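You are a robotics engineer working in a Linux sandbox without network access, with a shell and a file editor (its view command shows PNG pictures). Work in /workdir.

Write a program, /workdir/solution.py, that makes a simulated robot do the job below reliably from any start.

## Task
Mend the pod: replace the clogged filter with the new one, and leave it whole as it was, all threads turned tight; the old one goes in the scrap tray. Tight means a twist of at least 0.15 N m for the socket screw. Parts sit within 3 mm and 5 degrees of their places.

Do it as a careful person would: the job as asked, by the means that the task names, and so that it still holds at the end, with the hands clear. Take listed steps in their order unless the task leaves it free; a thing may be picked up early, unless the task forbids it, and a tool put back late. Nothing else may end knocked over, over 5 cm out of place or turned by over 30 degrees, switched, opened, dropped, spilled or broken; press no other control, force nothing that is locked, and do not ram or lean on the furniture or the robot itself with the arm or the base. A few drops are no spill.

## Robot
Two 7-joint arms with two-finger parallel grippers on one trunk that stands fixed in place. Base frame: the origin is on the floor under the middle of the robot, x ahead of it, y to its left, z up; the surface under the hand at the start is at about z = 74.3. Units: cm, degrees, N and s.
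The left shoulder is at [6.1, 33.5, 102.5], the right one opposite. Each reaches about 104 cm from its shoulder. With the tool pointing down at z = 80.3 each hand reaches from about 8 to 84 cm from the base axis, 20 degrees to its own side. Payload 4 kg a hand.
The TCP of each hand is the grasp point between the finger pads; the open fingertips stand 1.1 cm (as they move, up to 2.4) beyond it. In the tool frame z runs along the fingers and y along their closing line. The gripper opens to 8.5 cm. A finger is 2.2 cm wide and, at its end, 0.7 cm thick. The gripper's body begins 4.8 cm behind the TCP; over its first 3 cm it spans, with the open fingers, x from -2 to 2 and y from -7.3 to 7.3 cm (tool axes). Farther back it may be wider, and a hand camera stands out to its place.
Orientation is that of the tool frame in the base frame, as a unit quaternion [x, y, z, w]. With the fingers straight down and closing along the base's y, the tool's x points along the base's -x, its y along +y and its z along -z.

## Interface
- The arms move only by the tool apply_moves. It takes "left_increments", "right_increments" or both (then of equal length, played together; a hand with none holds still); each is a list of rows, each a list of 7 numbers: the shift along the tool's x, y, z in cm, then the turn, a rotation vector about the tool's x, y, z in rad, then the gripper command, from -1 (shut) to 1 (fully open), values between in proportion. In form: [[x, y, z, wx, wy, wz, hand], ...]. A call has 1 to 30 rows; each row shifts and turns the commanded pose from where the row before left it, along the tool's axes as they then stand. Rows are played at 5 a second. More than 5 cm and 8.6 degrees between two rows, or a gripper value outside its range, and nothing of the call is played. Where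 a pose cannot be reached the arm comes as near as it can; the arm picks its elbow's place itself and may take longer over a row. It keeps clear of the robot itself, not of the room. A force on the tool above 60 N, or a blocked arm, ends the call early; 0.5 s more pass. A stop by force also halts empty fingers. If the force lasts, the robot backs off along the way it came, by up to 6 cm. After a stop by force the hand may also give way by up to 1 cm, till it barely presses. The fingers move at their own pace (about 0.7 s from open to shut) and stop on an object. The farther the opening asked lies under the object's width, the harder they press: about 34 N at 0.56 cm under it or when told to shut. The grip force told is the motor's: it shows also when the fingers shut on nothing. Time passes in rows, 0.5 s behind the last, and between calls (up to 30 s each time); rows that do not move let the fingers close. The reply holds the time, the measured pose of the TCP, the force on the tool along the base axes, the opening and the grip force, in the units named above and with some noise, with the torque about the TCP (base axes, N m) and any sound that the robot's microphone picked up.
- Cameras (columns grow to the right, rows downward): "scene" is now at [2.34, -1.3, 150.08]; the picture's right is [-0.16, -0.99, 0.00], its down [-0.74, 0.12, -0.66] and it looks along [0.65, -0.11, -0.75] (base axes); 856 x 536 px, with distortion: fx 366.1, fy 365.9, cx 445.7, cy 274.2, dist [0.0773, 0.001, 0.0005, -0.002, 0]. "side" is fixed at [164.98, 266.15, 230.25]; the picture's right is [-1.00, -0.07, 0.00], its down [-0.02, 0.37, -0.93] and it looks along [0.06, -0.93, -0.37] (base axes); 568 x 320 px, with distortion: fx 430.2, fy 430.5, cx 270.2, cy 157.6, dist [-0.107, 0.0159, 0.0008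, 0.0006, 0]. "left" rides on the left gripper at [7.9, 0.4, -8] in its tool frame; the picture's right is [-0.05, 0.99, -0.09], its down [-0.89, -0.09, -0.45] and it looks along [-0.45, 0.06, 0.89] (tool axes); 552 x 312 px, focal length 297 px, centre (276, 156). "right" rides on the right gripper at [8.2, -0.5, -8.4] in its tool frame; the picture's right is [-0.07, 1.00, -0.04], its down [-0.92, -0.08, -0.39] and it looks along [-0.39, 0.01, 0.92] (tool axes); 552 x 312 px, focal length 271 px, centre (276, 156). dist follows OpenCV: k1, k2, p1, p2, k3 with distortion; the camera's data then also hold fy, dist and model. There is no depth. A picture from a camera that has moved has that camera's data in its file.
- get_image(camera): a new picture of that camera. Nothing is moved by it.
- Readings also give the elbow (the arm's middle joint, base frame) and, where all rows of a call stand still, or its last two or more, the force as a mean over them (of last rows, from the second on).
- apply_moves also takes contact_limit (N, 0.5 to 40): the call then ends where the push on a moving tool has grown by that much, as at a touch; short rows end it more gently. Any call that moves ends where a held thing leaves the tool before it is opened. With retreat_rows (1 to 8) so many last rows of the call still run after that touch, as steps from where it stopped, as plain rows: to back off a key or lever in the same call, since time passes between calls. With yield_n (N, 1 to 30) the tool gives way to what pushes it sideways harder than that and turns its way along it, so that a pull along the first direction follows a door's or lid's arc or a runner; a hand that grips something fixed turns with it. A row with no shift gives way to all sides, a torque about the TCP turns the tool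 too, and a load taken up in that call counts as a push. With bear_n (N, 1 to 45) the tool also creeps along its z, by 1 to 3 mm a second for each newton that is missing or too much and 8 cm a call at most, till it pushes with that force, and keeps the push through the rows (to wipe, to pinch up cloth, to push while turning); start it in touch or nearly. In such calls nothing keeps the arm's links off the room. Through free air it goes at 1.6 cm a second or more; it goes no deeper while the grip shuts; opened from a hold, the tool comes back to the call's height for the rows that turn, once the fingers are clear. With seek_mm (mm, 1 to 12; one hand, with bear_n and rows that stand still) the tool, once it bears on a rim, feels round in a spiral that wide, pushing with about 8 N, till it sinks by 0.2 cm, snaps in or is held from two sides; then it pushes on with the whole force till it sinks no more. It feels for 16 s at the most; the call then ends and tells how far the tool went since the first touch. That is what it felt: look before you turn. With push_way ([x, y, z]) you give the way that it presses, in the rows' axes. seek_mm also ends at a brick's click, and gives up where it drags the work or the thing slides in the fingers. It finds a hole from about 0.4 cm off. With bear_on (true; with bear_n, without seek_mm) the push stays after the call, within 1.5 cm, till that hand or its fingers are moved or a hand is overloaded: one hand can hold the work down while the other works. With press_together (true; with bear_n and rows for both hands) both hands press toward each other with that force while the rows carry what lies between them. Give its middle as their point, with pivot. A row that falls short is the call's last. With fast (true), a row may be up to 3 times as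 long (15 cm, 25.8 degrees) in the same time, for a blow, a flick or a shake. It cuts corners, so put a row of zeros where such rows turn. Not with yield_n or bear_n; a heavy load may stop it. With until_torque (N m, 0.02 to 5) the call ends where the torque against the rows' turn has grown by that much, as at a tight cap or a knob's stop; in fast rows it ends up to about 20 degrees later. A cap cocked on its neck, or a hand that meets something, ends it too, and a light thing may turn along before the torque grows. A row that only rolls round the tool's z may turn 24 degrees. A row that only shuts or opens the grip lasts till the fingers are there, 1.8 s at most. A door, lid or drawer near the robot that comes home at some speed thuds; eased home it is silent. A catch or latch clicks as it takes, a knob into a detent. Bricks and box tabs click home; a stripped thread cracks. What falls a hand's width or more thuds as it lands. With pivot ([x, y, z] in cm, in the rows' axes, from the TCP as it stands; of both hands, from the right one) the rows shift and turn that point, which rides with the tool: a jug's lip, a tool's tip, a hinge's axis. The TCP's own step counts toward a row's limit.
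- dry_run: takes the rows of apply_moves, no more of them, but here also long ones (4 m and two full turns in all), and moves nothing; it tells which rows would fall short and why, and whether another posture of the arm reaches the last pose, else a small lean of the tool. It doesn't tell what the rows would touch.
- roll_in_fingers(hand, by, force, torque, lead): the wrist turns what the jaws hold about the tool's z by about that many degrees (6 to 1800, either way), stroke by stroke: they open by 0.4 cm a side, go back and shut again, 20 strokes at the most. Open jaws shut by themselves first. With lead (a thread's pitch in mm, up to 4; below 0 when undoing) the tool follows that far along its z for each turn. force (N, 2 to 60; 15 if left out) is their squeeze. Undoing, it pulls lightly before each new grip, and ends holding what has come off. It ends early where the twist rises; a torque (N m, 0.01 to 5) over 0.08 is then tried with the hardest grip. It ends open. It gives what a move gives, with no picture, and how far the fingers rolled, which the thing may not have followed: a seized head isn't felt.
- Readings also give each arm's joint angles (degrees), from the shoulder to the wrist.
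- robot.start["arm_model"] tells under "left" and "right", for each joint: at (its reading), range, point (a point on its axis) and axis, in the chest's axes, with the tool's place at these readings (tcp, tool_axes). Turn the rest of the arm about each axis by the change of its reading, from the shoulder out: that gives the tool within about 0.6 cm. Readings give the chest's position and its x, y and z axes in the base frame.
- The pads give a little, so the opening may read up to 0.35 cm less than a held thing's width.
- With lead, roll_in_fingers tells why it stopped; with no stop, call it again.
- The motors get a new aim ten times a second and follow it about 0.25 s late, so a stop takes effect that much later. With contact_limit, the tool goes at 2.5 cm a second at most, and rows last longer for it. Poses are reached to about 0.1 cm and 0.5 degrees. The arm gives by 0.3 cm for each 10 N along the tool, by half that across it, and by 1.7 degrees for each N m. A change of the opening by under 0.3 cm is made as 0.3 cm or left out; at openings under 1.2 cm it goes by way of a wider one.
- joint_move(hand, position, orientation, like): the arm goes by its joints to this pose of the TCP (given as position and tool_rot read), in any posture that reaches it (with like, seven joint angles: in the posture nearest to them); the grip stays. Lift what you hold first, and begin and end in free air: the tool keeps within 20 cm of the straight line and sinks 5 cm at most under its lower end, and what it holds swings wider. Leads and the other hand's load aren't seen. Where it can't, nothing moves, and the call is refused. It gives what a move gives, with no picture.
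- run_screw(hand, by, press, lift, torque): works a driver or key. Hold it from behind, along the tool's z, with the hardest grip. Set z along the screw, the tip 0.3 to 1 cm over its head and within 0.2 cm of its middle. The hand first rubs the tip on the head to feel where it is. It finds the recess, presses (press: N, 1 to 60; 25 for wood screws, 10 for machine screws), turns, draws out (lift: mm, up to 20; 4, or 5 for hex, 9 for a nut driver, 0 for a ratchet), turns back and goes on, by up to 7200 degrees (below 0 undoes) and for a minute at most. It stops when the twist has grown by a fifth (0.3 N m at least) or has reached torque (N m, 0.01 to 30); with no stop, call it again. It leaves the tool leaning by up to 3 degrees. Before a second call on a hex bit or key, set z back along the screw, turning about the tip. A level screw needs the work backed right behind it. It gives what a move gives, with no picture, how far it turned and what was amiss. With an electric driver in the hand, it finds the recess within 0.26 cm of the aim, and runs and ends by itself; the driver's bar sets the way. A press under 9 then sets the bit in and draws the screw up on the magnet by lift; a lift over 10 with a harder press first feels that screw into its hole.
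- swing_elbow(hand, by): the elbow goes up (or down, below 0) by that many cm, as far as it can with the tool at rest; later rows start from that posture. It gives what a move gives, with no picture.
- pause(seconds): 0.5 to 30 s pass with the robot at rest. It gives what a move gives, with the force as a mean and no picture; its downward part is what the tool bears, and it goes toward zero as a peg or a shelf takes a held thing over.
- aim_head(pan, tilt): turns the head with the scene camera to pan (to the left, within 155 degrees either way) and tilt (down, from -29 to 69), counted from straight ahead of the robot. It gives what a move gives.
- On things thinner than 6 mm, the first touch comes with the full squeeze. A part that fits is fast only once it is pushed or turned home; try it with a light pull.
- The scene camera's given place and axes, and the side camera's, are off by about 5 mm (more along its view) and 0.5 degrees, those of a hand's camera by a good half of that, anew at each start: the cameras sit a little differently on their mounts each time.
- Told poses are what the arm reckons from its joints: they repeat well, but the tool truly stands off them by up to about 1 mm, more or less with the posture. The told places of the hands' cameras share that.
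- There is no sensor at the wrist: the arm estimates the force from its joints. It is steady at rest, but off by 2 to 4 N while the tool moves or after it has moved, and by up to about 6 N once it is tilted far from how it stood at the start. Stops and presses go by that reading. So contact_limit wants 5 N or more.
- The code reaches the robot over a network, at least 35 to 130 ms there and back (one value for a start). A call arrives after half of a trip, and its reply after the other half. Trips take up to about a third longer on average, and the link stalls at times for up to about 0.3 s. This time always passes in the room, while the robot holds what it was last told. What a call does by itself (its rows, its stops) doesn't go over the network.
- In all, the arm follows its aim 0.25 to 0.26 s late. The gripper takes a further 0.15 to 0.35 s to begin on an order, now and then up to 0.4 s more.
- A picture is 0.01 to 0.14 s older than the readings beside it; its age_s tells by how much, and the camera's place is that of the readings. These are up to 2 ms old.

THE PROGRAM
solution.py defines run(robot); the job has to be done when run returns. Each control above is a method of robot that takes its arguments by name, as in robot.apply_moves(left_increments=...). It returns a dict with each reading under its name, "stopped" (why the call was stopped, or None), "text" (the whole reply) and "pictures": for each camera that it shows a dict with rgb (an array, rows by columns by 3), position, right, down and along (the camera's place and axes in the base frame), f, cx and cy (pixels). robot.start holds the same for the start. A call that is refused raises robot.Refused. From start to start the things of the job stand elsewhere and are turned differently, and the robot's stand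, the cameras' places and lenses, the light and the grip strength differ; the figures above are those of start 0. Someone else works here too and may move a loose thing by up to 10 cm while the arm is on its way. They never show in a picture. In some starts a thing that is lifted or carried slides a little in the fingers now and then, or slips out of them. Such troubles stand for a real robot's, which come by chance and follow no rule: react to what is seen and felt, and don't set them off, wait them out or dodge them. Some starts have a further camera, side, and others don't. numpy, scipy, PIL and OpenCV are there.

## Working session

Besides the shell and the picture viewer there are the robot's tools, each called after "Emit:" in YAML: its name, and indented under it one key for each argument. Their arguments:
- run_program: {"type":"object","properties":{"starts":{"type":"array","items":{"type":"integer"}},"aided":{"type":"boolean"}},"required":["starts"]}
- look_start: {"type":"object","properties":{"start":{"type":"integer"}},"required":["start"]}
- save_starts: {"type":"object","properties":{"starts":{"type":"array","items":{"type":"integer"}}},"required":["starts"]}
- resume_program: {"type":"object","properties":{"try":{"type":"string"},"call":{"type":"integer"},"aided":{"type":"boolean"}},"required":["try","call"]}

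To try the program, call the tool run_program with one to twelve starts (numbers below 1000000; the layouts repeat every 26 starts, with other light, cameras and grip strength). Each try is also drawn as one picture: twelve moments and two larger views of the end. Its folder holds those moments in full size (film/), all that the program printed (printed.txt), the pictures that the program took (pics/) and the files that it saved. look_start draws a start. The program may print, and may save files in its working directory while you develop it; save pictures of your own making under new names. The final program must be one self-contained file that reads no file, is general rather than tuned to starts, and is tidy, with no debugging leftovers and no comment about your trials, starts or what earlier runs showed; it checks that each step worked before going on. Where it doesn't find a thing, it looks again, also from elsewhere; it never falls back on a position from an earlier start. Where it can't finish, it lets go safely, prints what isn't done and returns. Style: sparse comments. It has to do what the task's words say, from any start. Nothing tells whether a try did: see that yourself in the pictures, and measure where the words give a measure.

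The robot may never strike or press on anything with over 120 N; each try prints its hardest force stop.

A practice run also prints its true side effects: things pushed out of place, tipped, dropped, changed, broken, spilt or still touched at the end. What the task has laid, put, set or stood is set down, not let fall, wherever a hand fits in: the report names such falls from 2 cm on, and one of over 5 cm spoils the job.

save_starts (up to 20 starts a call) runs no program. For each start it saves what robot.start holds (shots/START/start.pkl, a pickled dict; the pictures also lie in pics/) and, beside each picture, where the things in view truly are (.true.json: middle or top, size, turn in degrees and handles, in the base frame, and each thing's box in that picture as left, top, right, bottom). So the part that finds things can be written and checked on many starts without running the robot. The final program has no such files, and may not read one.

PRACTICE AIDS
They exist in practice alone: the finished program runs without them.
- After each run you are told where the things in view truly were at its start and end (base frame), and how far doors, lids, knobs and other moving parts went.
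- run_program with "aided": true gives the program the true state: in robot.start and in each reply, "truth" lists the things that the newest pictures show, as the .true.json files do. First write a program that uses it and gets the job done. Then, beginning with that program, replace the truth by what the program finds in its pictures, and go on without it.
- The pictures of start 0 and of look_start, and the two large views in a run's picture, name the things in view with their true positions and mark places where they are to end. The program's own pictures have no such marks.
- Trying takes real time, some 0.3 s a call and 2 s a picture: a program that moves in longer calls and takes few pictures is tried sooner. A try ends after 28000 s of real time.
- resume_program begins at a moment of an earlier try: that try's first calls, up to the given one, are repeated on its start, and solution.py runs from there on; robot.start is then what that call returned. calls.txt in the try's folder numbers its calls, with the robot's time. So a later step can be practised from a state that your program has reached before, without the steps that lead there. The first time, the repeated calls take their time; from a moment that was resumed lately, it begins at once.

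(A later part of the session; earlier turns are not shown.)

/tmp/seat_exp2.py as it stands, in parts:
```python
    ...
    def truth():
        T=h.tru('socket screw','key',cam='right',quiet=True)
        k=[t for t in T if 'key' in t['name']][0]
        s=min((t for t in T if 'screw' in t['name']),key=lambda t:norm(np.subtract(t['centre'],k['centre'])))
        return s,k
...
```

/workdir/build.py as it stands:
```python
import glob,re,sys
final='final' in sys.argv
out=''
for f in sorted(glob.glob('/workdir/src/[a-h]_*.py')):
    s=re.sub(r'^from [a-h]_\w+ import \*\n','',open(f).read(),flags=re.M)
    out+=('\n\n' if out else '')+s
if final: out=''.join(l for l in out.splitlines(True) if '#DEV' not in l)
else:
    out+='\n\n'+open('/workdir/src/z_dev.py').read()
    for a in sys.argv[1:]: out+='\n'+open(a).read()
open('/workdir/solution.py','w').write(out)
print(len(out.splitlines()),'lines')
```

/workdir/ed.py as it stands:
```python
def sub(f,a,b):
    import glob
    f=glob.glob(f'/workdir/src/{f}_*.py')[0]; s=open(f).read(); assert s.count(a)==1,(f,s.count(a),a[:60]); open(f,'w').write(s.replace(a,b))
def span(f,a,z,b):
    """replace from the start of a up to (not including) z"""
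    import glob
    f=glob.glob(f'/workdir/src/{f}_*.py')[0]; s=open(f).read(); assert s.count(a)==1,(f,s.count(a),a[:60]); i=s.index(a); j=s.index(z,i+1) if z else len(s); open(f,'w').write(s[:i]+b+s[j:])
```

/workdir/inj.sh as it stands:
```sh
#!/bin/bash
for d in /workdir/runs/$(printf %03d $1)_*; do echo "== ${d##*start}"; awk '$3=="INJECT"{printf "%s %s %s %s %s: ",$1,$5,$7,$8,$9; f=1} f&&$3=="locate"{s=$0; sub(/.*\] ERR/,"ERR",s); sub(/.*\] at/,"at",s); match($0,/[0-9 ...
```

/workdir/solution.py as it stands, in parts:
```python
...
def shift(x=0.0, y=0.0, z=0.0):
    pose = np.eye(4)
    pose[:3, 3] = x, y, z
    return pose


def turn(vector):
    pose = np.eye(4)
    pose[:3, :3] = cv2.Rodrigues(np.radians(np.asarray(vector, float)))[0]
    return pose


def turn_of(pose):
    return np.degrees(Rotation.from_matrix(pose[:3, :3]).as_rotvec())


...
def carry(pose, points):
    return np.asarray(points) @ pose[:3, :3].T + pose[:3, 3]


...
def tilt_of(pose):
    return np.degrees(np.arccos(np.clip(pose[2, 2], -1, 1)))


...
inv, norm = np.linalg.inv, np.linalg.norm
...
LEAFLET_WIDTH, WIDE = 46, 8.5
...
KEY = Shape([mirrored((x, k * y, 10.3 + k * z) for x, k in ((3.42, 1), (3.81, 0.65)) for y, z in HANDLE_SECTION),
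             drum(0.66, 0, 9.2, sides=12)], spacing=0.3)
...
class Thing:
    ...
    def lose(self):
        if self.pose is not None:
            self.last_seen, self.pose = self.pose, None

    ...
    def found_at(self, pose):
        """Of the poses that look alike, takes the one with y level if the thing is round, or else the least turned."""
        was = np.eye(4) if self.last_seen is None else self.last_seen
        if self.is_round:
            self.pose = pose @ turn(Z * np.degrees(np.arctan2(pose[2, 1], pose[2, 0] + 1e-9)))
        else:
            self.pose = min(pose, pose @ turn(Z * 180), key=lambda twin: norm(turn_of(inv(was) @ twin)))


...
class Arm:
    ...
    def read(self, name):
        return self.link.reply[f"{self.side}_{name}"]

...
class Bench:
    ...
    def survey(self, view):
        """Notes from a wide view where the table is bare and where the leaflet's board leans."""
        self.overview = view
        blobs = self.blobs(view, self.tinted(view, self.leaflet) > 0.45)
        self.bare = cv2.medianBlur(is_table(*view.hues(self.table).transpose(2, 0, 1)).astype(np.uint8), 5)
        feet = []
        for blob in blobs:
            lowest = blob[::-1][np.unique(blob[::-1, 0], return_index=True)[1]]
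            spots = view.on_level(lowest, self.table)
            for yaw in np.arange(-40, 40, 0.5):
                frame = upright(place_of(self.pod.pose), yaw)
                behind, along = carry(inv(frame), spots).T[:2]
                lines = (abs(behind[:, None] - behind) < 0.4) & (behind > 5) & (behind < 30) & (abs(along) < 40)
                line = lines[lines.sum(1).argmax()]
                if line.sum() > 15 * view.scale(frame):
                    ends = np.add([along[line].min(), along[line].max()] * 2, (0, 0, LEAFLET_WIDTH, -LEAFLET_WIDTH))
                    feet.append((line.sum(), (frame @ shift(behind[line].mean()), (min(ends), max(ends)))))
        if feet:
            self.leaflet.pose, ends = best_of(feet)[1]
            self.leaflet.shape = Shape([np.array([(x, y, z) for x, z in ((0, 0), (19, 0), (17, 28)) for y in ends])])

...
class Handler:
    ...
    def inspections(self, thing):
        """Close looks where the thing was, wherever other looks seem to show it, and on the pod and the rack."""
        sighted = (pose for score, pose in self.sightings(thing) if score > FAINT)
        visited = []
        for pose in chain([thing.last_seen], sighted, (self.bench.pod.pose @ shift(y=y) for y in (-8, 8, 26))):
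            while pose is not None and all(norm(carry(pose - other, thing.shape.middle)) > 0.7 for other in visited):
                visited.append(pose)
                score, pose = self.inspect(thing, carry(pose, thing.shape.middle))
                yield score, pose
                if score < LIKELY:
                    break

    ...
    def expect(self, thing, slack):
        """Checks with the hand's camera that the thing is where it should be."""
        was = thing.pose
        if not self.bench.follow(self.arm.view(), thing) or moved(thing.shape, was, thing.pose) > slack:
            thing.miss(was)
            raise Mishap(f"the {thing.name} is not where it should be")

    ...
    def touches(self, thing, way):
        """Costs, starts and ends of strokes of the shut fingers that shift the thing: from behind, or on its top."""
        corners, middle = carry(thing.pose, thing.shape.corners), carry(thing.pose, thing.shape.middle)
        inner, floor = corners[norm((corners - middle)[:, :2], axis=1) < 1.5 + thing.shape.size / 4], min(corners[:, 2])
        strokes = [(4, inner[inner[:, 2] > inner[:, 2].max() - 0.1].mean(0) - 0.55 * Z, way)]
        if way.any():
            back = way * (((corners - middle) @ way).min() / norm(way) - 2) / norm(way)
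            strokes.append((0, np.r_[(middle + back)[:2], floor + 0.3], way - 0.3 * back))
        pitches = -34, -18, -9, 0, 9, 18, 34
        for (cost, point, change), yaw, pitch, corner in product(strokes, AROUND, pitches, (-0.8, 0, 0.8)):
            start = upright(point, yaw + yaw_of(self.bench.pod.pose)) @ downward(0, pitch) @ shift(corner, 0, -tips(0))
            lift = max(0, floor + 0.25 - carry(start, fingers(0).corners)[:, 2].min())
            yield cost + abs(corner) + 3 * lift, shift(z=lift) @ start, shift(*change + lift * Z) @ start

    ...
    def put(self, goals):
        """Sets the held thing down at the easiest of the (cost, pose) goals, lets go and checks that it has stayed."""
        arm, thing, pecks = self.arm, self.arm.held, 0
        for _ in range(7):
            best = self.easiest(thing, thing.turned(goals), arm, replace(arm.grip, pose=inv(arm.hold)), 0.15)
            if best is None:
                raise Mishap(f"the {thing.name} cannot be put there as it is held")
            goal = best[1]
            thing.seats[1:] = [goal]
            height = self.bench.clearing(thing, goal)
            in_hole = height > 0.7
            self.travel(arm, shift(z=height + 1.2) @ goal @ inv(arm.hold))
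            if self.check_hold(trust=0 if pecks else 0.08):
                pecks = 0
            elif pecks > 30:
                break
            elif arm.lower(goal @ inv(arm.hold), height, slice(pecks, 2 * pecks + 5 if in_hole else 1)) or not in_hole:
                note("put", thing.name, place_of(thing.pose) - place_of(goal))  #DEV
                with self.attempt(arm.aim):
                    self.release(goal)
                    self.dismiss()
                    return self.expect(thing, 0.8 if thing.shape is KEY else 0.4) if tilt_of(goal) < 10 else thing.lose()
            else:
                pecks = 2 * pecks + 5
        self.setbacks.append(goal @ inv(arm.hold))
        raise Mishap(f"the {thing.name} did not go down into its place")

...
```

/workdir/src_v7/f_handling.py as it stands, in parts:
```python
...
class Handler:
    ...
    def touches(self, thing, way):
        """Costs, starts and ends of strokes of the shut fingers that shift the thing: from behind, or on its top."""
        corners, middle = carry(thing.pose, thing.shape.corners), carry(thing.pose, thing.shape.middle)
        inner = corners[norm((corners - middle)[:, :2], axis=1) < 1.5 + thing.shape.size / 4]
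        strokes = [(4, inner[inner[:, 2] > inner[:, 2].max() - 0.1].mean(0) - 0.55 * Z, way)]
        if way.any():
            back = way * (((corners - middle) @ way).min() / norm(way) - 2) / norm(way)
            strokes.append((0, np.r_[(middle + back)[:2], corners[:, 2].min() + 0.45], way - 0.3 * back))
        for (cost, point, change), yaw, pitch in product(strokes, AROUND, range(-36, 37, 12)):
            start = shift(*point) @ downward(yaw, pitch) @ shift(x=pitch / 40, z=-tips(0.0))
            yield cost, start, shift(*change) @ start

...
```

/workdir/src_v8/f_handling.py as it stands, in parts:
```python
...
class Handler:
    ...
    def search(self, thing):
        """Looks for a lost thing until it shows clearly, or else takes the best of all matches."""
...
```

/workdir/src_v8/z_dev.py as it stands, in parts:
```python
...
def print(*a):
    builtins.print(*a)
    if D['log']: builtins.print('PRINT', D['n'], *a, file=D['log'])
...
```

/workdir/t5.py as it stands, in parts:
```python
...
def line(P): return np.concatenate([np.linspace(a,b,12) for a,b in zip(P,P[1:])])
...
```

View /workdir/pics/a.png

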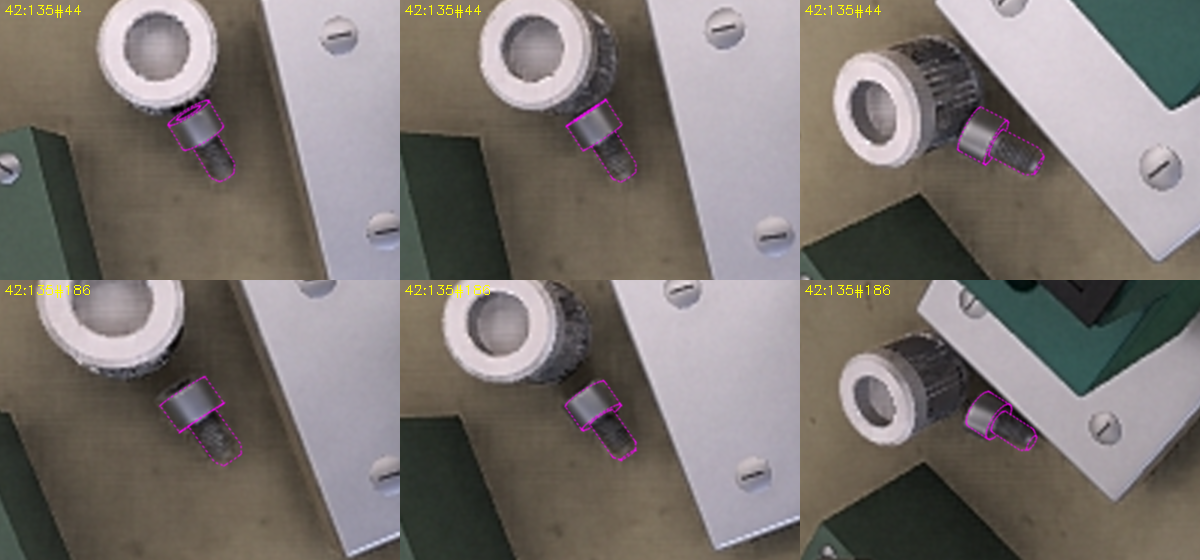

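```bash
cd /workdir && sed -e "s/p={.*})/p={'hex key': .4, 'socket screw': 0, 'suction plate': .6, 'touch valve': .7, 'new filter': .7, 'clogged filter': .7})/" inject.py > inject_o.py; python3 build.py inject_o.py; python3 -c "import solution"; df -h /workdir | tail -1
```

```text
2062 lines
/dev/vda        252G   20G   62G  25% /
```

Emit:
run_program:
  starts: [132,134,136,137,138,139,140,141,142,143]
  aided: true

```text
start 132: the program ran to its end; ended at 1778 s after 1169 calls; force stops 0; side effects: none; picture: runs/043_start132/film.png
truly, at the start (base frame, cm): new filter middle [79.1, -7.4, 76.2], turned 169.0 degrees; suction plate middle [68.0, 16.4, 82.5], turned -75.0 degrees; socket screw middle [66.4, 22.5, 81.4], turned -75.0 degrees; socket screw middle [69.6, 10.3, 81.4], turned -75.0 degrees; scrap tray top [68.5, -17.6, 75.1], turned -71.0 degrees; tee handle hex key middle [59.8, 45.7, 81.0], turned -75.0 degrees; scrap tray middle [68.5, -17.6, 76.2], turned -71.0 degrees; vacuum pod leaflet middle [88.9, 30.9, 88.3], turned -76.0 degrees
truly, at the end (base frame, cm): suction plate middle [68.0, 16.3, 82.5], turned 104.0 degrees; socket screw middle [66.4, 22.5, 81.4], turned -131.0 degrees; socket screw middle [69.6, 10.3, 81.4], turned -97.0 degrees; clogged filter middle [68.5, -17.6, 76.6], turned 91.0 degrees; scrap tray top [68.5, -17.6, 75.1], turned -71.0 degrees; tee handle hex key middle [59.7, 45.8, 81.0], turned -75.0 degrees
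Trying again: the key has shifted in the fingers.
Trying again: the socket screw slipped out of the fingers.
Trying again: the socket screw is not where it should be.
Trying again: the socket screw slipped out of the fingers.
Trying again: the suction plate slipped out of the fingers.
Trying again: the touch valve slipped out of the fingers.
Trying again: the clogged filter slipped out of the fingers.
Trying again: the suction plate slipped out of the fingers.
Trying again: the suction plate is not where it should be.
Trying again: the key has shifted in the fingers.
The pod is mended.
t 1778.3 calls 1169 cpu 257

start 134: the program ran to its end; ended at 1620 s after 1088 calls; force stops 0; side effects: none; picture: runs/043_start134/film.png
truly, at the start (base frame, cm): new filter middle [53.7, 17.2, 75.6], turned 99.0 degrees; suction plate middle [67.8, 22.1, 81.9], turned -83.0 degrees; socket screw middle [67.0, 28.3, 80.8], turned -83.0 degrees; socket screw middle [68.6, 15.8, 80.8], turned -83.0 degrees; scrap tray top [83.6, -0.2, 74.5], turned -8.0 degrees; tee handle hex key middle [63.4, 52.3, 80.4], turned -83.0 degrees
truly, at the end (base frame, cm): new filter middle [67.9, 22.1, 80.2], turned 83.0 degrees; suction plate middle [67.8, 22.1, 81.9], turned -83.0 degrees; socket screw middle [67.0, 28.3, 80.8], turned -44.0 degrees; socket screw middle [68.6, 15.8, 80.8], turned -63.0 degrees; clogged filter middle [83.3, 0.2, 76.0], turned 144.0 degrees; scrap tray top [83.7, -0.2, 74.5], turned -8.0 degrees; tee handle hex key middle [63.3, 52.3, 80.4], turned 97.0 degrees
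Trying again: the key has shifted in the fingers.
Trying again: the clogged filter slipped out of the fingers.
Trying again: the clogged filter is not where it should be.
Trying again: the touch valve slipped out of the fingers.
Trying again: the suction plate slipped out of the fingers.
Trying again: the hex key slipped out of the fingers.
Trying again: the key has shifted in the fingers.
The pod is mended.
t 1619.6 calls 1088 cpu 158

start 136: the program ran to its end; ended at 1766 s after 1208 calls; force stops 0; side effects: none; picture: runs/043_start136/film.png
truly, at the start (base frame, cm): new filter middle [56.8, -0.8, 74.6], turned -176.0 degrees; suction plate middle [68.1, 23.9, 81.0], turned -87.0 degrees; socket screw middle [67.8, 30.2, 79.9], turned -87.0 degrees; socket screw middle [68.5, 17.6, 79.9], turned -87.0 degrees; scrap tray top [73.4, 2.1, 73.5], turned -81.0 degrees; scrap tray middle [73.4, 2.1, 74.6], turned -81.0 degrees; tee handle hex key middle [65.9, 54.3, 79.4], turned -87.0 degrees
truly, at the end (base frame, cm): new filter middle [68.1, 24.0, 79.2], turned 162.0 degrees; suction plate middle [68.1, 23.9, 81.0], turned -87.0 degrees; socket screw middle [67.8, 30.2, 79.9], turned -44.0 degrees; socket screw middle [68.5, 17.6, 79.9], turned -99.0 degrees; clogged filter middle [73.5, 2.0, 75.0], turned -70.0 degrees; scrap tray top [73.4, 2.1, 73.5], turned -81.0 degrees; tee handle hex key middle [66.0, 54.2, 79.4], turned 94.0 degrees
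Trying again: the hex key slipped out of the fingers.
Trying again: the hex key is not where it should be.
Trying again: the key has shifted in the fingers.
Trying again: the suction plate slipped out of the fingers.
Trying again: the touch valve slipped out of the fingers.
Trying again: the clogged filter slipped out of the fingers.
Trying again: the touch valve slipped out of the fingers.
Trying again: the hex key slipped out of the fingers.
Trying again: the key has shifted in the fingers.
The pod is mended.
t 1766.3 calls 1208 cpu 189

start 137: the program ran to its end; ended at 658 s after 328 calls; force stops 0; side effects: pod valve on the floor; picture: runs/043_start137/film.png
truly, at the start (base frame, cm): new filter middle [71.7, 27.9, 75.1], turned 160.0 degrees; suction plate middle [66.9, 15.1, 81.4], turned -80.0 degrees; socket screw middle [65.8, 21.3, 80.3], turned -80.0 degrees; socket screw middle [68.0, 8.9, 80.3], turned -80.0 degrees; scrap tray top [69.9, -20.4, 74.0], turned -106.0 degrees; tee handle hex key middle [61.1, 45.1, 79.9], turned -80.0 degrees; scrap tray middle [69.9, -20.4, 75.1], turned -106.0 degrees
truly, at the end (base frame, cm): new filter middle [71.7, 27.9, 75.1], turned 160.0 degrees; suction plate middle [52.0, 2.1, 75.2], turned -80.0 degrees; socket screw middle [62.2, 39.5, 78.7], turned 160.0 degrees; socket screw middle [62.9, 35.7, 78.7], turned 57.0 degrees; clogged filter middle [66.9, 15.1, 79.7], turned -80.0 degrees; scrap tray top [69.9, -20.4, 74.0], turned -106.0 degrees; tee handle hex key middle [61.1, 45.2, 79.9], turned -80.0 degrees
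Trying again: the touch valve slipped out of the fingers.
Stopped: the touch valve is nowhere to be seen. Not done: take off the touch valve; put the clogged filter in the scrap tray; fit the new filter; fit the touch valve; fit the suction plate; put in the first screw; put in the second screw; tighten the screws and put the key back.
t 658.1 calls 328 cpu 98

start 138: the program ran to its end; ended at 1341 s after 913 calls; force stops 0; side effects: none; picture: runs/043_start138/film.png
truly, at the start (base frame, cm): new filter middle [53.4, 16.5, 76.0], turned 65.0 degrees; suction plate middle [66.6, 20.6, 82.4], turned -88.0 degrees; socket screw middle [66.4, 26.9, 81.3], turned -88.0 degrees; socket screw middle [66.9, 14.3, 81.3], turned -88.0 degrees; scrap tray top [65.3, -2.0, 75.0], turned 47.0 degrees; tee handle hex key middle [65.1, 51.1, 80.8], turned -88.0 degrees; scrap tray middle [65.3, -2.0, 76.1], turned 47.0 degrees
truly, at the end (base frame, cm): suction plate middle [66.6, 20.6, 82.4], turned 92.0 degrees; socket screw middle [66.4, 26.9, 81.3], turned 135.0 degrees; socket screw middle [66.9, 14.3, 81.3], turned -39.0 degrees; clogged filter middle [65.3, -2.1, 76.5], turned -75.0 degrees; scrap tray top [65.3, -2.0, 75.0], turned 47.0 degrees; tee handle hex key middle [65.0, 51.1, 80.8], turned -88.0 degrees
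Trying again: the suction plate slipped out of the fingers.
Trying again: the new filter is not where it should be.
Trying again: the suction plate slipped out of the fingers.
The pod is mended.
t 1341.1 calls 913 cpu 148

start 139: the program ran to its end; ended at 1687 s after 1304 calls; force stops 0; side effects: none; picture: runs/043_start139/film.png
truly, at the start (base frame, cm): new filter middle [75.4, 12.7, 75.4], turned 131.0 degrees; suction plate middle [68.4, -3.3, 81.7], turned -95.0 degrees; socket screw middle [68.9, 3.0, 80.6], turned -95.0 degrees; socket screw middle [67.9, -9.6, 80.6], turned -95.0 degrees; scrap tray top [68.3, -26.5, 74.3], turned -69.0 degrees; scrap tray middle [68.3, -26.5, 75.3], turned -69.0 degrees; tee handle hex key middle [70.4, 27.2, 80.2], turned -95.0 degrees
truly, at the end (base frame, cm): new filter middle [68.4, -3.2, 80.0], turned 140.0 degrees; suction plate middle [68.4, -3.3, 81.7], turned -94.0 degrees; socket screw middle [68.9, 3.0, 80.6], turned -74.0 degrees; socket screw middle [67.9, -9.6, 80.6], turned -53.0 degrees; clogged filter middle [68.4, -26.4, 75.8], turned -55.0 degrees; scrap tray top [68.3, -26.5, 74.3], turned -69.0 degrees
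Trying again: the clogged filter slipped out of the fingers.
Trying again: the new filter slipped out of the fingers.
Trying again: the key has shifted in the fingers.
Trying again: the key has shifted in the fingers.
The pod is mended.
t 1686.8 calls 1304 cpu 95

start 140: the program ran to its end; ended at 1774 s after 1302 calls; force stops 0; side effects: none; picture: runs/043_start140/film.png
truly, at the start (base frame, cm): new filter middle [64.3, 1.4, 75.6], turned 146.0 degrees; suction plate middle [70.6, -9.2, 81.9], turned -98.0 degrees; socket screw middle [71.5, -3.0, 80.8], turned -98.0 degrees; socket screw middle [69.6, -15.5, 80.8], turned -98.0 degrees; scrap tray top [58.1, -42.1, 74.5], turned -119.0 degrees; tee handle hex key middle [74.6, 21.0, 80.4], turned -98.0 degrees; scrap tray middle [58.1, -42.1, 75.6], turned -119.0 degrees
truly, at the end (base frame, cm): new filter middle [70.6, -9.2, 80.2], turned 138.0 degrees; suction plate middle [70.6, -9.2, 81.9], turned -98.0 degrees; socket screw middle [71.5, -3.0, 80.8], turned -50.0 degrees; socket screw middle [69.6, -15.5, 80.8], turned 77.0 degrees; clogged filter middle [58.1, -42.0, 76.0], turned 165.0 degrees; scrap tray top [58.1, -42.1, 74.5], turned -119.0 degrees; scrap tray middle [58.1, -42.1, 75.6], turned -119.0 degrees
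Trying again: the key has shifted in the fingers.
Trying again: the touch valve slipped out of the fingers.
Trying again: the clogged filter slipped out of the fingers.
Trying again: the suction plate slipped out of the fingers.
Trying again: the suction plate is not where it should be.
The pod is mended.
t 1773.6 calls 1302 cpu 152

start 141: the program ran to its end; ended at 1765 s after 1106 calls; force stops 0; side effects: none; picture: runs/043_start141/film.png
truly, at the start (base frame, cm): new filter middle [76.3, 19.4, 75.8], turned -56.0 degrees; suction plate middle [70.0, 16.6, 82.2], turned -84.0 degrees; socket screw middle [69.4, 22.9, 81.1], turned -84.0 degrees; socket screw middle [70.6, 10.3, 81.1], turned -84.0 degrees; scrap tray top [67.3, -16.3, 74.7], turned -66.0 degrees; tee handle hex key middle [66.5, 46.9, 80.6], turned -84.0 degrees; scrap tray middle [67.3, -16.3, 75.8], turned -66.0 degrees
truly, at the end (base frame, cm): new filter middle [70.0, 16.7, 80.4], turned -137.0 degrees; suction plate middle [70.0, 16.6, 82.2], turned -84.0 degrees; clogged filter middle [67.3, -16.3, 76.2], turned -152.0 degrees; scrap tray top [67.3, -16.3, 74.7], turned -66.0 degrees; tee handle hex key middle [66.5, 46.9, 80.6], turned -85.0 degrees
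Trying again: the key has shifted in the fingers.
Trying again: the clogged filter slipped out of the fingers.
Trying again: the new filter slipped out of the fingers.
Trying again: the touch valve slipped out of the fingers.
Trying again: the suction plate slipped out of the fingers.
Trying again: the key has shifted in the fingers.
The pod is mended.
t 1764.8 calls 1106 cpu 168

start 142: the program ran to its end; ended at 1656 s after 1169 calls; force stops 0; side effects: none; picture: runs/043_start142/film.png
truly, at the start (base frame, cm): new filter middle [61.0, -4.9, 76.4], turned 66.0 degrees; suction plate middle [67.3, 13.7, 82.7], turned -83.0 degrees; socket screw middle [66.5, 20.0, 81.6], turned -83.0 degrees; socket screw middle [68.2, 7.5, 81.6], turned -83.0 degrees; scrap tray top [67.4, -20.4, 75.3], turned -125.0 degrees; tee handle hex key middle [62.9, 43.9, 81.2], turned -83.0 degrees; scrap tray middle [67.4, -20.4, 76.5], turned -125.0 degrees
truly, at the end (base frame, cm): new filter middle [67.4, 13.8, 81.0], turned 53.0 degrees; suction plate middle [67.4, 13.7, 82.7], turned -83.0 degrees; socket screw middle [66.5, 20.0, 81.6], turned 142.0 degrees; socket screw middle [68.2, 7.5, 81.6], turned -65.0 degrees; clogged filter middle [67.5, -20.4, 76.8], turned -172.0 degrees; scrap tray top [67.4, -20.4, 75.3], turned -125.0 degrees; tee handle hex key middle [62.9, 43.8, 81.2], turned -83.0 degrees
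Trying again: the key has shifted in the fingers.
Trying again: the suction plate slipped out of the fingers.
Trying again: the touch valve slipped out of the fingers.
Trying again: the clogged filter slipped out of the fingers.
Trying again: the new filter slipped out of the fingers.
Trying again: the touch valve slipped out of the fingers.
Trying again: the key has shifted in the fingers.
Trying again: the key has shifted in the fingers.
The pod is mended.
t 1656.3 calls 1169 cpu 134

start 143: the program ran to its end; ended at 1658 s after 1022 calls; force stops 0; side effects: none; picture: runs/043_start143/film.png
truly, at the start (base frame, cm): new filter middle [81.6, 16.9, 76.1], turned 172.0 degrees; suction plate middle [71.2, 26.4, 82.5], turned -76.0 degrees; socket screw middle [69.7, 32.6, 81.4], turned -76.0 degrees; socket screw middle [72.7, 20.3, 81.4], turned -76.0 degrees; scrap tray top [56.5, 10.4, 75.1], turned -139.0 degrees; scrap tray middle [56.5, 10.4, 76.2], turned -139.0 degrees; tee handle hex key middle [63.4, 56.0, 80.9], turned -76.0 degrees
truly, at the end (base frame, cm): new filter middle [71.3, 26.5, 80.7], turned -61.0 degrees; suction plate middle [71.2, 26.5, 82.5], turned -76.0 degrees; socket screw middle [69.7, 32.6, 81.4], turned -44.0 degrees; socket screw middle [72.7, 20.3, 81.4], turned -69.0 degrees; clogged filter middle [56.3, 10.2, 76.6], turned 44.0 degrees; scrap tray top [56.2, 9.9, 75.1], turned -137.0 degrees; tee handle hex key middle [63.5, 56.0, 81.0], turned -76.0 degrees
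Trying again: the hex key slipped out of the fingers.
Trying again: the suction plate slipped out of the fingers.
Trying again: the touch valve slipped out of the fingers.
Trying again: the clogged filter slipped out of the fingers.
Trying again: the new filter slipped out of the fingers.
Trying again: the touch valve slipped out of the fingers.
Trying again: the suction plate slipped out of the fingers.
The pod is mended.
t 1658.1 calls 1022 cpu 182
```

```bash
cd /workdir && for s in 132 138; do echo == $s; grep -E "INJECT suction|locate suction|plan suction|drag suction" runs/043_start$s/log.txt | sed -E 's/suction plate //; s/\[[^]]*\] (ERR|at)/\1/' | cut -c1-110; python3 - <<E
import re
last=None
for l in open('runs/043_start$s/truth.txt'):
    m=re.search(r'sucpla \[(\S+) (\S+) ([\d.]+)\] y(\S+) t(\d+)',l)
    if m and (last is None or abs(float(m[4])-last[0])>8 or abs(int(m[5])-last[1])>8): last=float(m[4]),int(m[5]); print(l.split()[0],'y',m[4],'t',m[5],end=' | ')
print()
E
done; grep -A1 INJECT runs/043_start137/log.txt | cut -c1-120
```

```text
== 132
436 776.9 plan left [0.00 -60.29] [0.00 -42.53] [54.00 2.00 74.85] 0.00 0.00 5.20
447 791.8 INJECT move [-2.16 -1.38 13.62] 4.70
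454 802.9 locate 1960 3 at [52.92 10.00 76.24] tilt 179.2 #75
460 840.0 locate 1611 0 at [51.93 12.80 76.45] tilt 180.0 #76
460 840.0 plan left [56.00 -79.65] [57.00 57.38] [52.67 -1.34 81.86] 180.00 67.00 5.20
485 889.4 locate 1326 0 ERR [0.06 -0.13 0.20] yaw 133.9/-46.0 tilt 0.0/0 #80
485 889.4 plan right [0.00 9.42] [0.00 68.54] [54.00 2.00 74.85] 0.00 0.00 5.20
638 1116.6 plan left [0.00 137.36] [0.00 119.71] [68.09 16.26 81.05] 0.00 0.00 5.20
649 1132.5 INJECT move [-5.40 -3.19 11.38] 4.70
656 1143.4 locate 2508 0 ERR [-0.07 -0.11 0.15] yaw 17.3/17.0 tilt 180.0/180 #111
659 1152.0 plan left [56.00 -81.74] [57.00 43.65] [44.67 14.66 81.86] 180.00 67.00 5.20
684 1188.8 locate 1637 0 ERR [0.05 -0.07 0.20] yaw 134.6/-46.0 tilt 0.0/0 #116
684 1188.8 plan left [0.00 66.89] [0.00 -60.29] [68.09 16.26 81.05] 0.00 0.00 5.20
693 1207.7 locate 1021 0 ERR [0.04 -0.08 0.20] yaw 134.6/-45.0 tilt 0.0/0 #118
696 1215.6 plan left [0.00 77.67] [0.00 -60.29] [68.09 16.26 81.05] 0.00 0.00 5.20
6 y -75.0 t 0 | 468 y -66.0 t 180 | 472 y -137.0 t 67 | 481 y -136.0 t 0 | 497 y -75.0 t 0 | 652 y -73.0 t 180 | 671 y -135.0 t 67 | 680 y -136.0 t 0 | 707 y 105.0 t 0 | 
== 138
250 435.5 plan left [0.00 -76.36] [0.00 -50.67] [44.00 4.00 74.60] 0.00 0.00 5.20
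261 451.1 INJECT move [-4.50 -3.17 12.05] 4.70
268 462.3 locate 1857 3 ERR [-0.10 0.02 0.09] yaw -79.4/101.0 tilt 90.0/90 #45
268 462.3 plan left [0.00 29.95] [48.00 22.97] [41.96 -4.92 76.33] 90.00 42.00 3.25
292 520.9 locate 1167 0 ERR [0.02 0.02 0.05] yaw 90.3/90.0 tilt 0.0/0 #49
292 520.9 plan right [0.00 -38.25] [0.00 47.76] [44.00 4.00 74.60] 0.00 0.00 5.20
469 785.2 plan left [0.00 129.20] [0.00 103.64] [66.50 20.53 80.80] 0.00 0.00 5.20
480 800.8 INJECT move [-11.48 -7.87 5.70] 4.70
487 811.3 locate 1526 0 ERR [-0.02 -0.07 0.05] yaw -7.7/172.0 tilt 0.0/0 #88
490 819.5 plan left [0.00 -74.13] [0.00 -76.36] [66.50 20.53 80.80] 0.00 0.00 5.20
6 y -88.0 t 0 | 264 y 11.0 t 90 | 279 y 2.0 t 43 | 288 y 0.0 t 0 | 304 y 92.0 t 0 | 483 y 82.0 t 0 | 501 y 92.0 t 0 | 
267 481.9 INJECT touch valve move [-6.13 2.56 8.25] 1.70
267 481.9 reply move [heard: thud, thud]
```

```bash
cd /workdir && python3 - <<'E'
from ed import *
sub('c','key=lambda twin: norm(turn_of(inv(was) @ twin)))','key=lambda twin: carry(twin - was, self.shape.core).var(0).sum())')
sub('f','''        visited = []
        for pose in chain([thing.last_seen], sighted, (self.bench.pod.pose @ shift(y=y) for y in (-8, 8, 26))):''','''        pod_ends, visited = [self.bench.pod.pose @ shift(y=y) for y in (-8, 8)], []
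        for pose in chain([thing.last_seen], sighted, pod_ends, [self.bench.rack.pose]):''')
sub('f','''                    return self.expect(thing, 0.8 if thing.shape is KEY else 0.4) if tilt_of(goal) < 10 else thing.lose()''','''                    play = 0.8 if thing.shape is KEY else 0.4
                    return self.expect(thing, play) if tilt_of(goal) < 10 else thing.lose()''')
sub('f','''        inner, floor = corners[norm((corners - middle)[:, :2], axis=1) < 1.5 + thing.shape.size / 4], min(corners[:, 2])
''','''        inner = corners[norm((corners - middle)[:, :2], axis=1) < 1.5 + thing.shape.size / 4]
        floor, pitches = corners[:, 2].min(), (-34, -18, -9, 0, 9, 18, 34)
''')
sub('f','''        pitches = -34, -18, -9, 0, 9, 18, 34
''','')
sub('e','''                    ends = np.add([along[line].min(), along[line].max()] * 2, (0, 0, LEAFLET_WIDTH, -LEAFLET_WIDTH))
                    feet.append((line.sum(), (frame @ shift(behind[line].mean()), (min(ends), max(ends)))))''','''                    unseen = max(0, LEAFLET_WIDTH - np.ptp(along[line]))
                    ends = along[line].min() - unseen, along[line].max() + unseen
                    feet.append((line.sum(), (frame @ shift(behind[line].mean()), ends)))''')
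sub('c','''            self.pose = min(pose, pose @ turn(Z * 180), key=lambda twin: carry(twin - was, self.shape.core).var(0).sum())''','''            twins = pose, pose @ turn(Z * 180)
            self.pose = min(twins, key=lambda twin: carry(twin - was, self.shape.core).var(0).sum())''')
E
cat > lint.py <<'E'
import ast,re,collections
s=open('solution.py').read(); T=ast.parse(s)
print('long',[i+1 for i,l in enumerate(s.splitlines()) if len(l)>120])
w=collections.Counter(re.findall(r'\w+',re.sub(r'""".*?"""|#[^\n]*','',s,flags=re.S)))
names={n.name for n in ast.walk(T) if isinstance(n,(ast.FunctionDef,ast.ClassDef))}|{n.id for n in ast.walk(T) if isinstance(n,ast.Name) and isinstance(n.ctx,ast.Store)}|{n.attr for n in ast.walk(T) if isinstance(n,ast.Attribute) and isinstance(n.ctx,ast.Store)}|{a.asname or a.name for n in ast.walk(T) if isinstance(n,(ast.Import,ast.ImportFrom)) for a in n.names}
print('once',[n for n in names if w[n]<2])
for f in ast.walk(T):
    if isinstance(f,ast.FunctionDef):
        st={n.id for n in ast.walk(f) if isinstance(n,ast.Name) and isinstance(n.ctx,ast.Store)}|{a.arg for a in f.args.args}; ld={n.id for n in ast.walk(f) if isinstance(n,ast.Name) and isinstance(n.ctx,ast.Load)}
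        if st-ld-{'_','self','red','blue','light'}: print('unused',f.name,st-ld-{'_','self'})
print('dev',re.findall(r'note\(|trace\(|dev_|truth|open\(|pickle',s))
E
python3 build.py final && python3 lint.py && python3 -c "import solution"; cp solution.py final_a.py
```

```text
1950 lines
long []
once ['run']
dev []
```

Emit:
run_program:
  starts: [16,17,18,19,20,21,22,23,24,25]

```text
start 16: the program ran to its end; ended at 1230 s after 861 calls; force stops 0; side effects: none; picture: runs/044_start16/film.png
truly, at the start (base frame, cm): new filter middle [51.4, -8.5, 75.1], turned -159.0 degrees; suction plate middle [68.2, 9.4, 81.5], turned -95.0 degrees; socket screw middle [68.8, 15.6, 80.4], turned -95.0 degrees; socket screw middle [67.7, 3.1, 80.4], turned -95.0 degrees; scrap tray top [55.8, -22.2, 74.0], turned -121.0 degrees; scrap tray middle [55.8, -22.2, 75.1], turned -121.0 degrees; tee handle hex key middle [70.4, 39.8, 79.9], turned -95.0 degrees
truly, at the end (base frame, cm): new filter middle [68.3, 9.3, 79.7], turned -164.0 degrees; suction plate middle [68.2, 9.4, 81.5], turned -96.0 degrees; socket screw middle [68.8, 15.6, 80.4], turned 143.0 degrees; socket screw middle [67.7, 3.1, 80.4], turned -92.0 degrees; clogged filter middle [55.9, -22.1, 75.5], turned -121.0 degrees; scrap tray top [55.8, -22.2, 74.0], turned -121.0 degrees
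Trying again: the suction plate slipped out of the fingers.
Trying again: the key has shifted in the fingers.
The pod is mended.

start 17: the program ran to its end; ended at 1743 s after 1461 calls; force stops 0; side effects: none; picture: runs/044_start17/film.png
truly, at the start (base frame, cm): new filter middle [65.3, -38.3, 76.4], turned -134.0 degrees; suction plate middle [71.9, -18.3, 82.7], turned -105.0 degrees; socket screw middle [73.5, -12.2, 81.6], turned -105.0 degrees; socket screw middle [70.3, -24.4, 81.6], turned -105.0 degrees; scrap tray top [61.5, -55.3, 75.3], turned -120.0 degrees; tee handle hex key middle [79.1, 11.4, 81.2], turned -105.0 degrees; scrap tray middle [61.5, -55.3, 76.3], turned -120.0 degrees
truly, at the end (base frame, cm): new filter middle [72.0, -18.2, 81.0], turned -90.0 degrees; suction plate middle [71.9, -18.3, 82.7], turned -105.0 degrees; socket screw middle [73.5, -12.2, 81.6], turned -103.0 degrees; socket screw middle [70.3, -24.4, 81.6], turned -115.0 degrees; clogged filter middle [61.8, -55.5, 76.8], turned -180.0 degrees; scrap tray top [61.5, -55.3, 75.3], turned -120.0 degrees; scrap tray middle [61.5, -55.3, 76.3], turned -120.0 degrees
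Trying again: the key has shifted in the fingers.
Trying again: the key has shifted in the fingers.
The pod is mended.

start 18: the program ran to its end; ended at 1490 s after 1170 calls; force stops 0; side effects: none; picture: runs/044_start18/film.png
truly, at the start (base frame, cm): new filter middle [80.9, -1.9, 76.3], turned 75.0 degrees; touch valve middle [68.7, 0.5, 83.2], turned -88.0 degrees; suction plate middle [68.7, 0.5, 82.6], turned -88.0 degrees; socket screw middle [68.5, 6.8, 81.5], turned -88.0 degrees; socket screw middle [69.0, -5.8, 81.5], turned -88.0 degrees; scrap tray top [47.7, -15.4, 75.2], turned -94.0 degrees; scrap tray middle [47.7, -15.4, 76.2], turned -94.0 degrees; tee handle hex key middle [67.0, 30.9, 81.1], turned -88.0 degrees
truly, at the end (base frame, cm): new filter middle [68.8, 0.5, 80.9], turned 94.0 degrees; suction plate middle [68.7, 0.5, 82.6], turned -88.0 degrees; socket screw middle [68.5, 6.8, 81.5], turned -59.0 degrees; socket screw middle [69.0, -5.8, 81.5], turned -55.0 degrees; clogged filter middle [47.6, -15.4, 76.7], turned -93.0 degrees; scrap tray top [47.7, -15.4, 75.2], turned -94.0 degrees; tee handle hex key middle [67.0, 30.9, 81.1], turned -88.0 degrees
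Trying again: the key has shifted in the fingers.
The pod is mended.

start 19: the program ran to its end; ended at 1285 s after 883 calls; force stops 0; side effects: none; picture: runs/044_start19/film.png
truly, at the start (base frame, cm): new filter middle [81.0, 14.7, 75.9], turned -139.0 degrees; suction plate middle [67.7, 14.9, 82.3], turned -79.0 degrees; socket screw middle [66.5, 21.1, 81.2], turned -79.0 degrees; socket screw middle [69.0, 8.7, 81.2], turned -79.0 degrees; scrap tray top [55.3, -2.0, 74.9], turned 45.0 degrees; tee handle hex key middle [61.2, 44.7, 80.7], turned -79.0 degrees; scrap tray middle [55.3, -2.0, 76.0], turned 45.0 degrees
truly, at the end (base frame, cm): new filter middle [67.8, 14.9, 80.5], turned 176.0 degrees; suction plate middle [67.8, 14.9, 82.3], turned -79.0 degrees; socket screw middle [66.5, 21.1, 81.2], turned 157.0 degrees; socket screw middle [69.0, 8.7, 81.2], turned -61.0 degrees; clogged filter middle [55.3, -2.0, 76.4], turned -75.0 degrees; scrap tray top [55.3, -2.0, 74.9], turned 45.0 degrees; tee handle hex key middle [61.3, 44.8, 80.7], turned -79.0 degrees
Trying again: the socket screw slipped out of the fingers.
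Trying again: the key has shifted in the fingers.
The pod is mended.

start 20: the program ran to its end; ended at 1126 s after 820 calls; force stops 0; side effects: none; picture: runs/044_start20/film.png
truly, at the start (base frame, cm): new filter middle [75.8, 20.9, 75.6], turned -133.0 degrees; suction plate middle [64.4, 28.5, 81.9], turned -82.0 degrees; socket screw middle [63.5, 34.7, 80.8], turned -82.0 degrees; socket screw middle [65.3, 22.2, 80.8], turned -82.0 degrees; scrap tray top [66.5, -2.7, 74.5], turned -60.0 degrees; tee handle hex key middle [59.5, 58.6, 80.4], turned -82.0 degrees; scrap tray middle [66.5, -2.7, 75.5], turned -60.0 degrees
truly, at the end (base frame, cm): new filter middle [64.5, 28.4, 80.2], turned 175.0 degrees; suction plate middle [64.4, 28.5, 81.9], turned -82.0 degrees; socket screw middle [63.5, 34.7, 80.8], turned 101.0 degrees; socket screw middle [65.3, 22.2, 80.8], turned -83.0 degrees; clogged filter middle [66.6, -2.8, 76.0], turned -60.0 degrees; scrap tray top [66.5, -2.7, 74.5], turned -60.0 degrees; tee handle hex key middle [59.5, 58.5, 80.4], turned -82.0 degrees
Trying again: the key has shifted in the fingers.
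The pod is mended.

start 21: the program ran to its end; ended at 1070 s after 770 calls; force stops 0; side effects: none; picture: runs/044_start21/film.png
truly, at the start (base frame, cm): new filter middle [63.0, 6.7, 76.2], turned 39.0 degrees; touch valve middle [68.9, 16.4, 83.1], turned -82.0 degrees; suction plate middle [68.9, 16.4, 82.5], turned -82.0 degrees; socket screw middle [68.0, 22.6, 81.4], turned -82.0 degrees; socket screw middle [69.8, 10.1, 81.4], turned -82.0 degrees; scrap tray top [65.5, -15.4, 75.1], turned -75.0 degrees; tee handle hex key middle [64.1, 46.5, 81.0], turned -82.0 degrees; scrap tray middle [65.5, -15.4, 76.1], turned -75.0 degrees
truly, at the end (base frame, cm): new filter middle [69.0, 16.4, 80.8], turned -12.0 degrees; suction plate middle [68.9, 16.4, 82.5], turned -82.0 degrees; socket screw middle [68.0, 22.6, 81.4], turned -45.0 degrees; socket screw middle [69.8, 10.1, 81.4], turned -54.0 degrees; clogged filter middle [65.6, -15.4, 76.6], turned -75.0 degrees; scrap tray top [65.5, -15.4, 75.1], turned -75.0 degrees; tee handle hex key middle [64.2, 46.5, 81.0], turned -82.0 degrees
The pod is mended.

start 22: the program ran to its end; ended at 1064 s after 773 calls; force stops 0; side effects: none; picture: runs/044_start22/film.png
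truly, at the start (base frame, cm): new filter middle [58.9, 4.1, 75.0], turned 1.0 degrees; suction plate middle [69.0, 20.1, 81.4], turned -78.0 degrees; socket screw middle [67.7, 26.3, 80.3], turned -78.0 degrees; socket screw middle [70.2, 14.0, 80.3], turned -78.0 degrees; scrap tray top [71.8, -12.6, 73.9], turned -44.0 degrees; tee handle hex key middle [62.2, 49.9, 79.8], turned -78.0 degrees
truly, at the end (base frame, cm): new filter middle [69.0, 20.2, 79.6], turned -17.0 degrees; suction plate middle [68.9, 20.2, 81.4], turned -78.0 degrees; socket screw middle [67.7, 26.3, 80.3], turned -27.0 degrees; socket screw middle [70.2, 14.0, 80.3], turned -70.0 degrees; clogged filter middle [71.9, -12.5, 75.4], turned -75.0 degrees; scrap tray top [71.8, -12.6, 73.9], turned -44.0 degrees; tee handle hex key middle [62.2, 49.9, 79.8], turned -78.0 degrees
The pod is mended.

start 23: the program ran to its end; ended at 1347 s after 1004 calls; force stops 0; side effects: none; picture: runs/044_start23/film.png
truly, at the start (base frame, cm): new filter middle [68.3, 39.3, 74.5], turned -84.0 degrees; suction plate middle [64.1, 30.8, 80.9], turned -79.0 degrees; socket screw middle [62.9, 37.0, 79.8], turned -79.0 degrees; socket screw middle [65.3, 24.6, 79.8], turned -79.0 degrees; scrap tray top [62.1, 6.6, 73.4], turned 119.0 degrees; tee handle hex key middle [57.6, 60.6, 79.3], turned -79.0 degrees; scrap tray middle [62.1, 6.6, 74.6], turned 119.0 degrees
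truly, at the end (base frame, cm): new filter middle [64.1, 30.8, 79.1], turned -131.0 degrees; suction plate middle [64.1, 30.8, 80.9], turned -79.0 degrees; socket screw middle [62.9, 37.0, 79.8], turned -30.0 degrees; socket screw middle [65.3, 24.6, 79.8], turned -76.0 degrees; clogged filter middle [62.1, 6.5, 74.9], turned -61.0 degrees; scrap tray top [62.1, 6.6, 73.4], turned 119.0 degrees; tee handle hex key middle [57.7, 60.6, 79.3], turned -78.0 degrees
Trying again: the key has shifted in the fingers.
Trying again: the key has shifted in the fingers.
Trying again: the socket screw does not show in the fingers.
Trying again: the key has shifted in the fingers.
The pod is mended.

start 24: the program ran to its end; ended at 1369 s after 940 calls; force stops 0; side effects: none; picture: runs/044_start24/film.png
truly, at the start (base frame, cm): new filter middle [55.5, 17.6, 76.2], turned -72.0 degrees; suction plate middle [61.6, 30.7, 82.6], turned -75.0 degrees; socket screw middle [60.0, 36.8, 81.5], turned -75.0 degrees; socket screw middle [63.3, 24.6, 81.5], turned -75.0 degrees; scrap tray top [73.4, -0.7, 75.1], turned -81.0 degrees; tee handle hex key middle [53.3, 60.0, 81.0], turned -75.0 degrees
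truly, at the end (base frame, cm): new filter middle [61.6, 30.7, 80.8], turned -87.0 degrees; suction plate middle [61.6, 30.7, 82.6], turned -75.0 degrees; socket screw middle [60.0, 36.8, 81.5], turned -139.0 degrees; socket screw middle [63.3, 24.6, 81.5], turned -55.0 degrees; clogged filter middle [73.3, -0.7, 76.6], turned -8.0 degrees; scrap tray top [73.4, -0.7, 75.1], turned -81.0 degrees; tee handle hex key middle [53.3, 60.1, 81.0], turned -75.0 degrees
Trying again: the key has shifted in the fingers.
Trying again: the clogged filter slipped out of the fingers.
Trying again: the suction plate slipped out of the fingers.
Trying again: the suction plate slipped out of the fingers.
Trying again: the socket screw slipped out of the fingers.
The pod is mended.

start 25: the program ran to its end; ended at 1219 s after 897 calls; force stops 0; side effects: none; picture: runs/044_start25/film.png
truly, at the start (base frame, cm): new filter middle [54.7, 4.8, 76.0], turned -123.0 degrees; touch valve middle [67.7, 8.5, 83.0], turned -86.0 degrees; suction plate middle [67.7, 8.5, 82.4], turned -86.0 degrees; socket screw middle [67.2, 14.8, 81.3], turned -86.0 degrees; socket screw middle [68.1, 2.2, 81.3], turned -86.0 degrees; scrap tray top [63.9, -19.5, 74.9], turned -57.0 degrees; tee handle hex key middle [64.9, 38.9, 80.8], turned -86.0 degrees; scrap tray middle [63.9, -19.5, 75.9], turned -57.0 degrees
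truly, at the end (base frame, cm): new filter middle [67.7, 8.4, 80.6], turned -134.0 degrees; suction plate middle [67.6, 8.5, 82.4], turned -86.0 degrees; socket screw middle [67.2, 14.8, 81.3], turned -38.0 degrees; socket screw middle [68.1, 2.2, 81.3], turned -76.0 degrees; clogged filter middle [64.1, -19.3, 76.4], turned -118.0 degrees; scrap tray top [63.9, -19.5, 74.9], turned -57.0 degrees; tee handle hex key middle [64.8, 39.0, 80.8], turned -86.0 degrees
The pod is mended.
```

View /workdir/runs/044_start24/film.png

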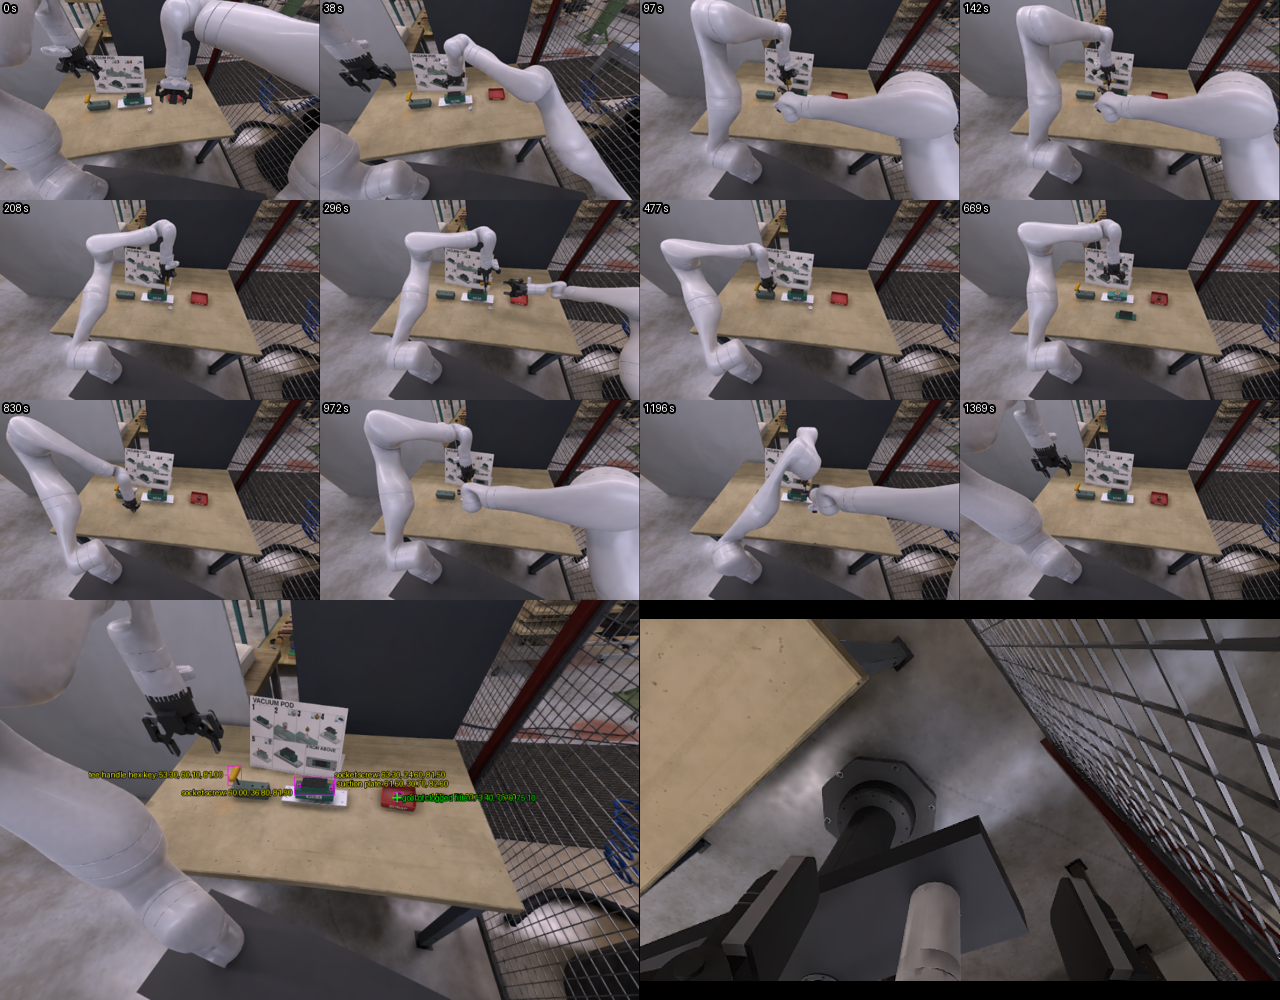

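```bash
cd /workdir; ls runs/044_start24 runs/044_start24/film; ls runs/044_start24/pics | tail -8; tail -5 runs/044_start24/calls.txt | cut -c1-220; cmp solution.py final_a.py && echo same
```

```text
runs/044_start24:
calls.txt
film
film.png
pics
printed.txt
solution.py

runs/044_start24/film:
00_0s.png
01_38s.png
02_97s.png
03_142s.png
04_208s.png
05_296s.png
06_477s.png
07_669s.png
08_830s.png
09_972s.png
10_1196s.png
11_1369s.png
974_left.json
974_left.png
976_right.json
976_right.png
977_left.json
977_left.png
996_left.json
996_left.png
936 1356.0 s apply_moves
937 1363.3 s apply_moves
938 1364.9 s apply_moves
939 1365.0 s get_image
940 1369.0 s apply_moves
same
```

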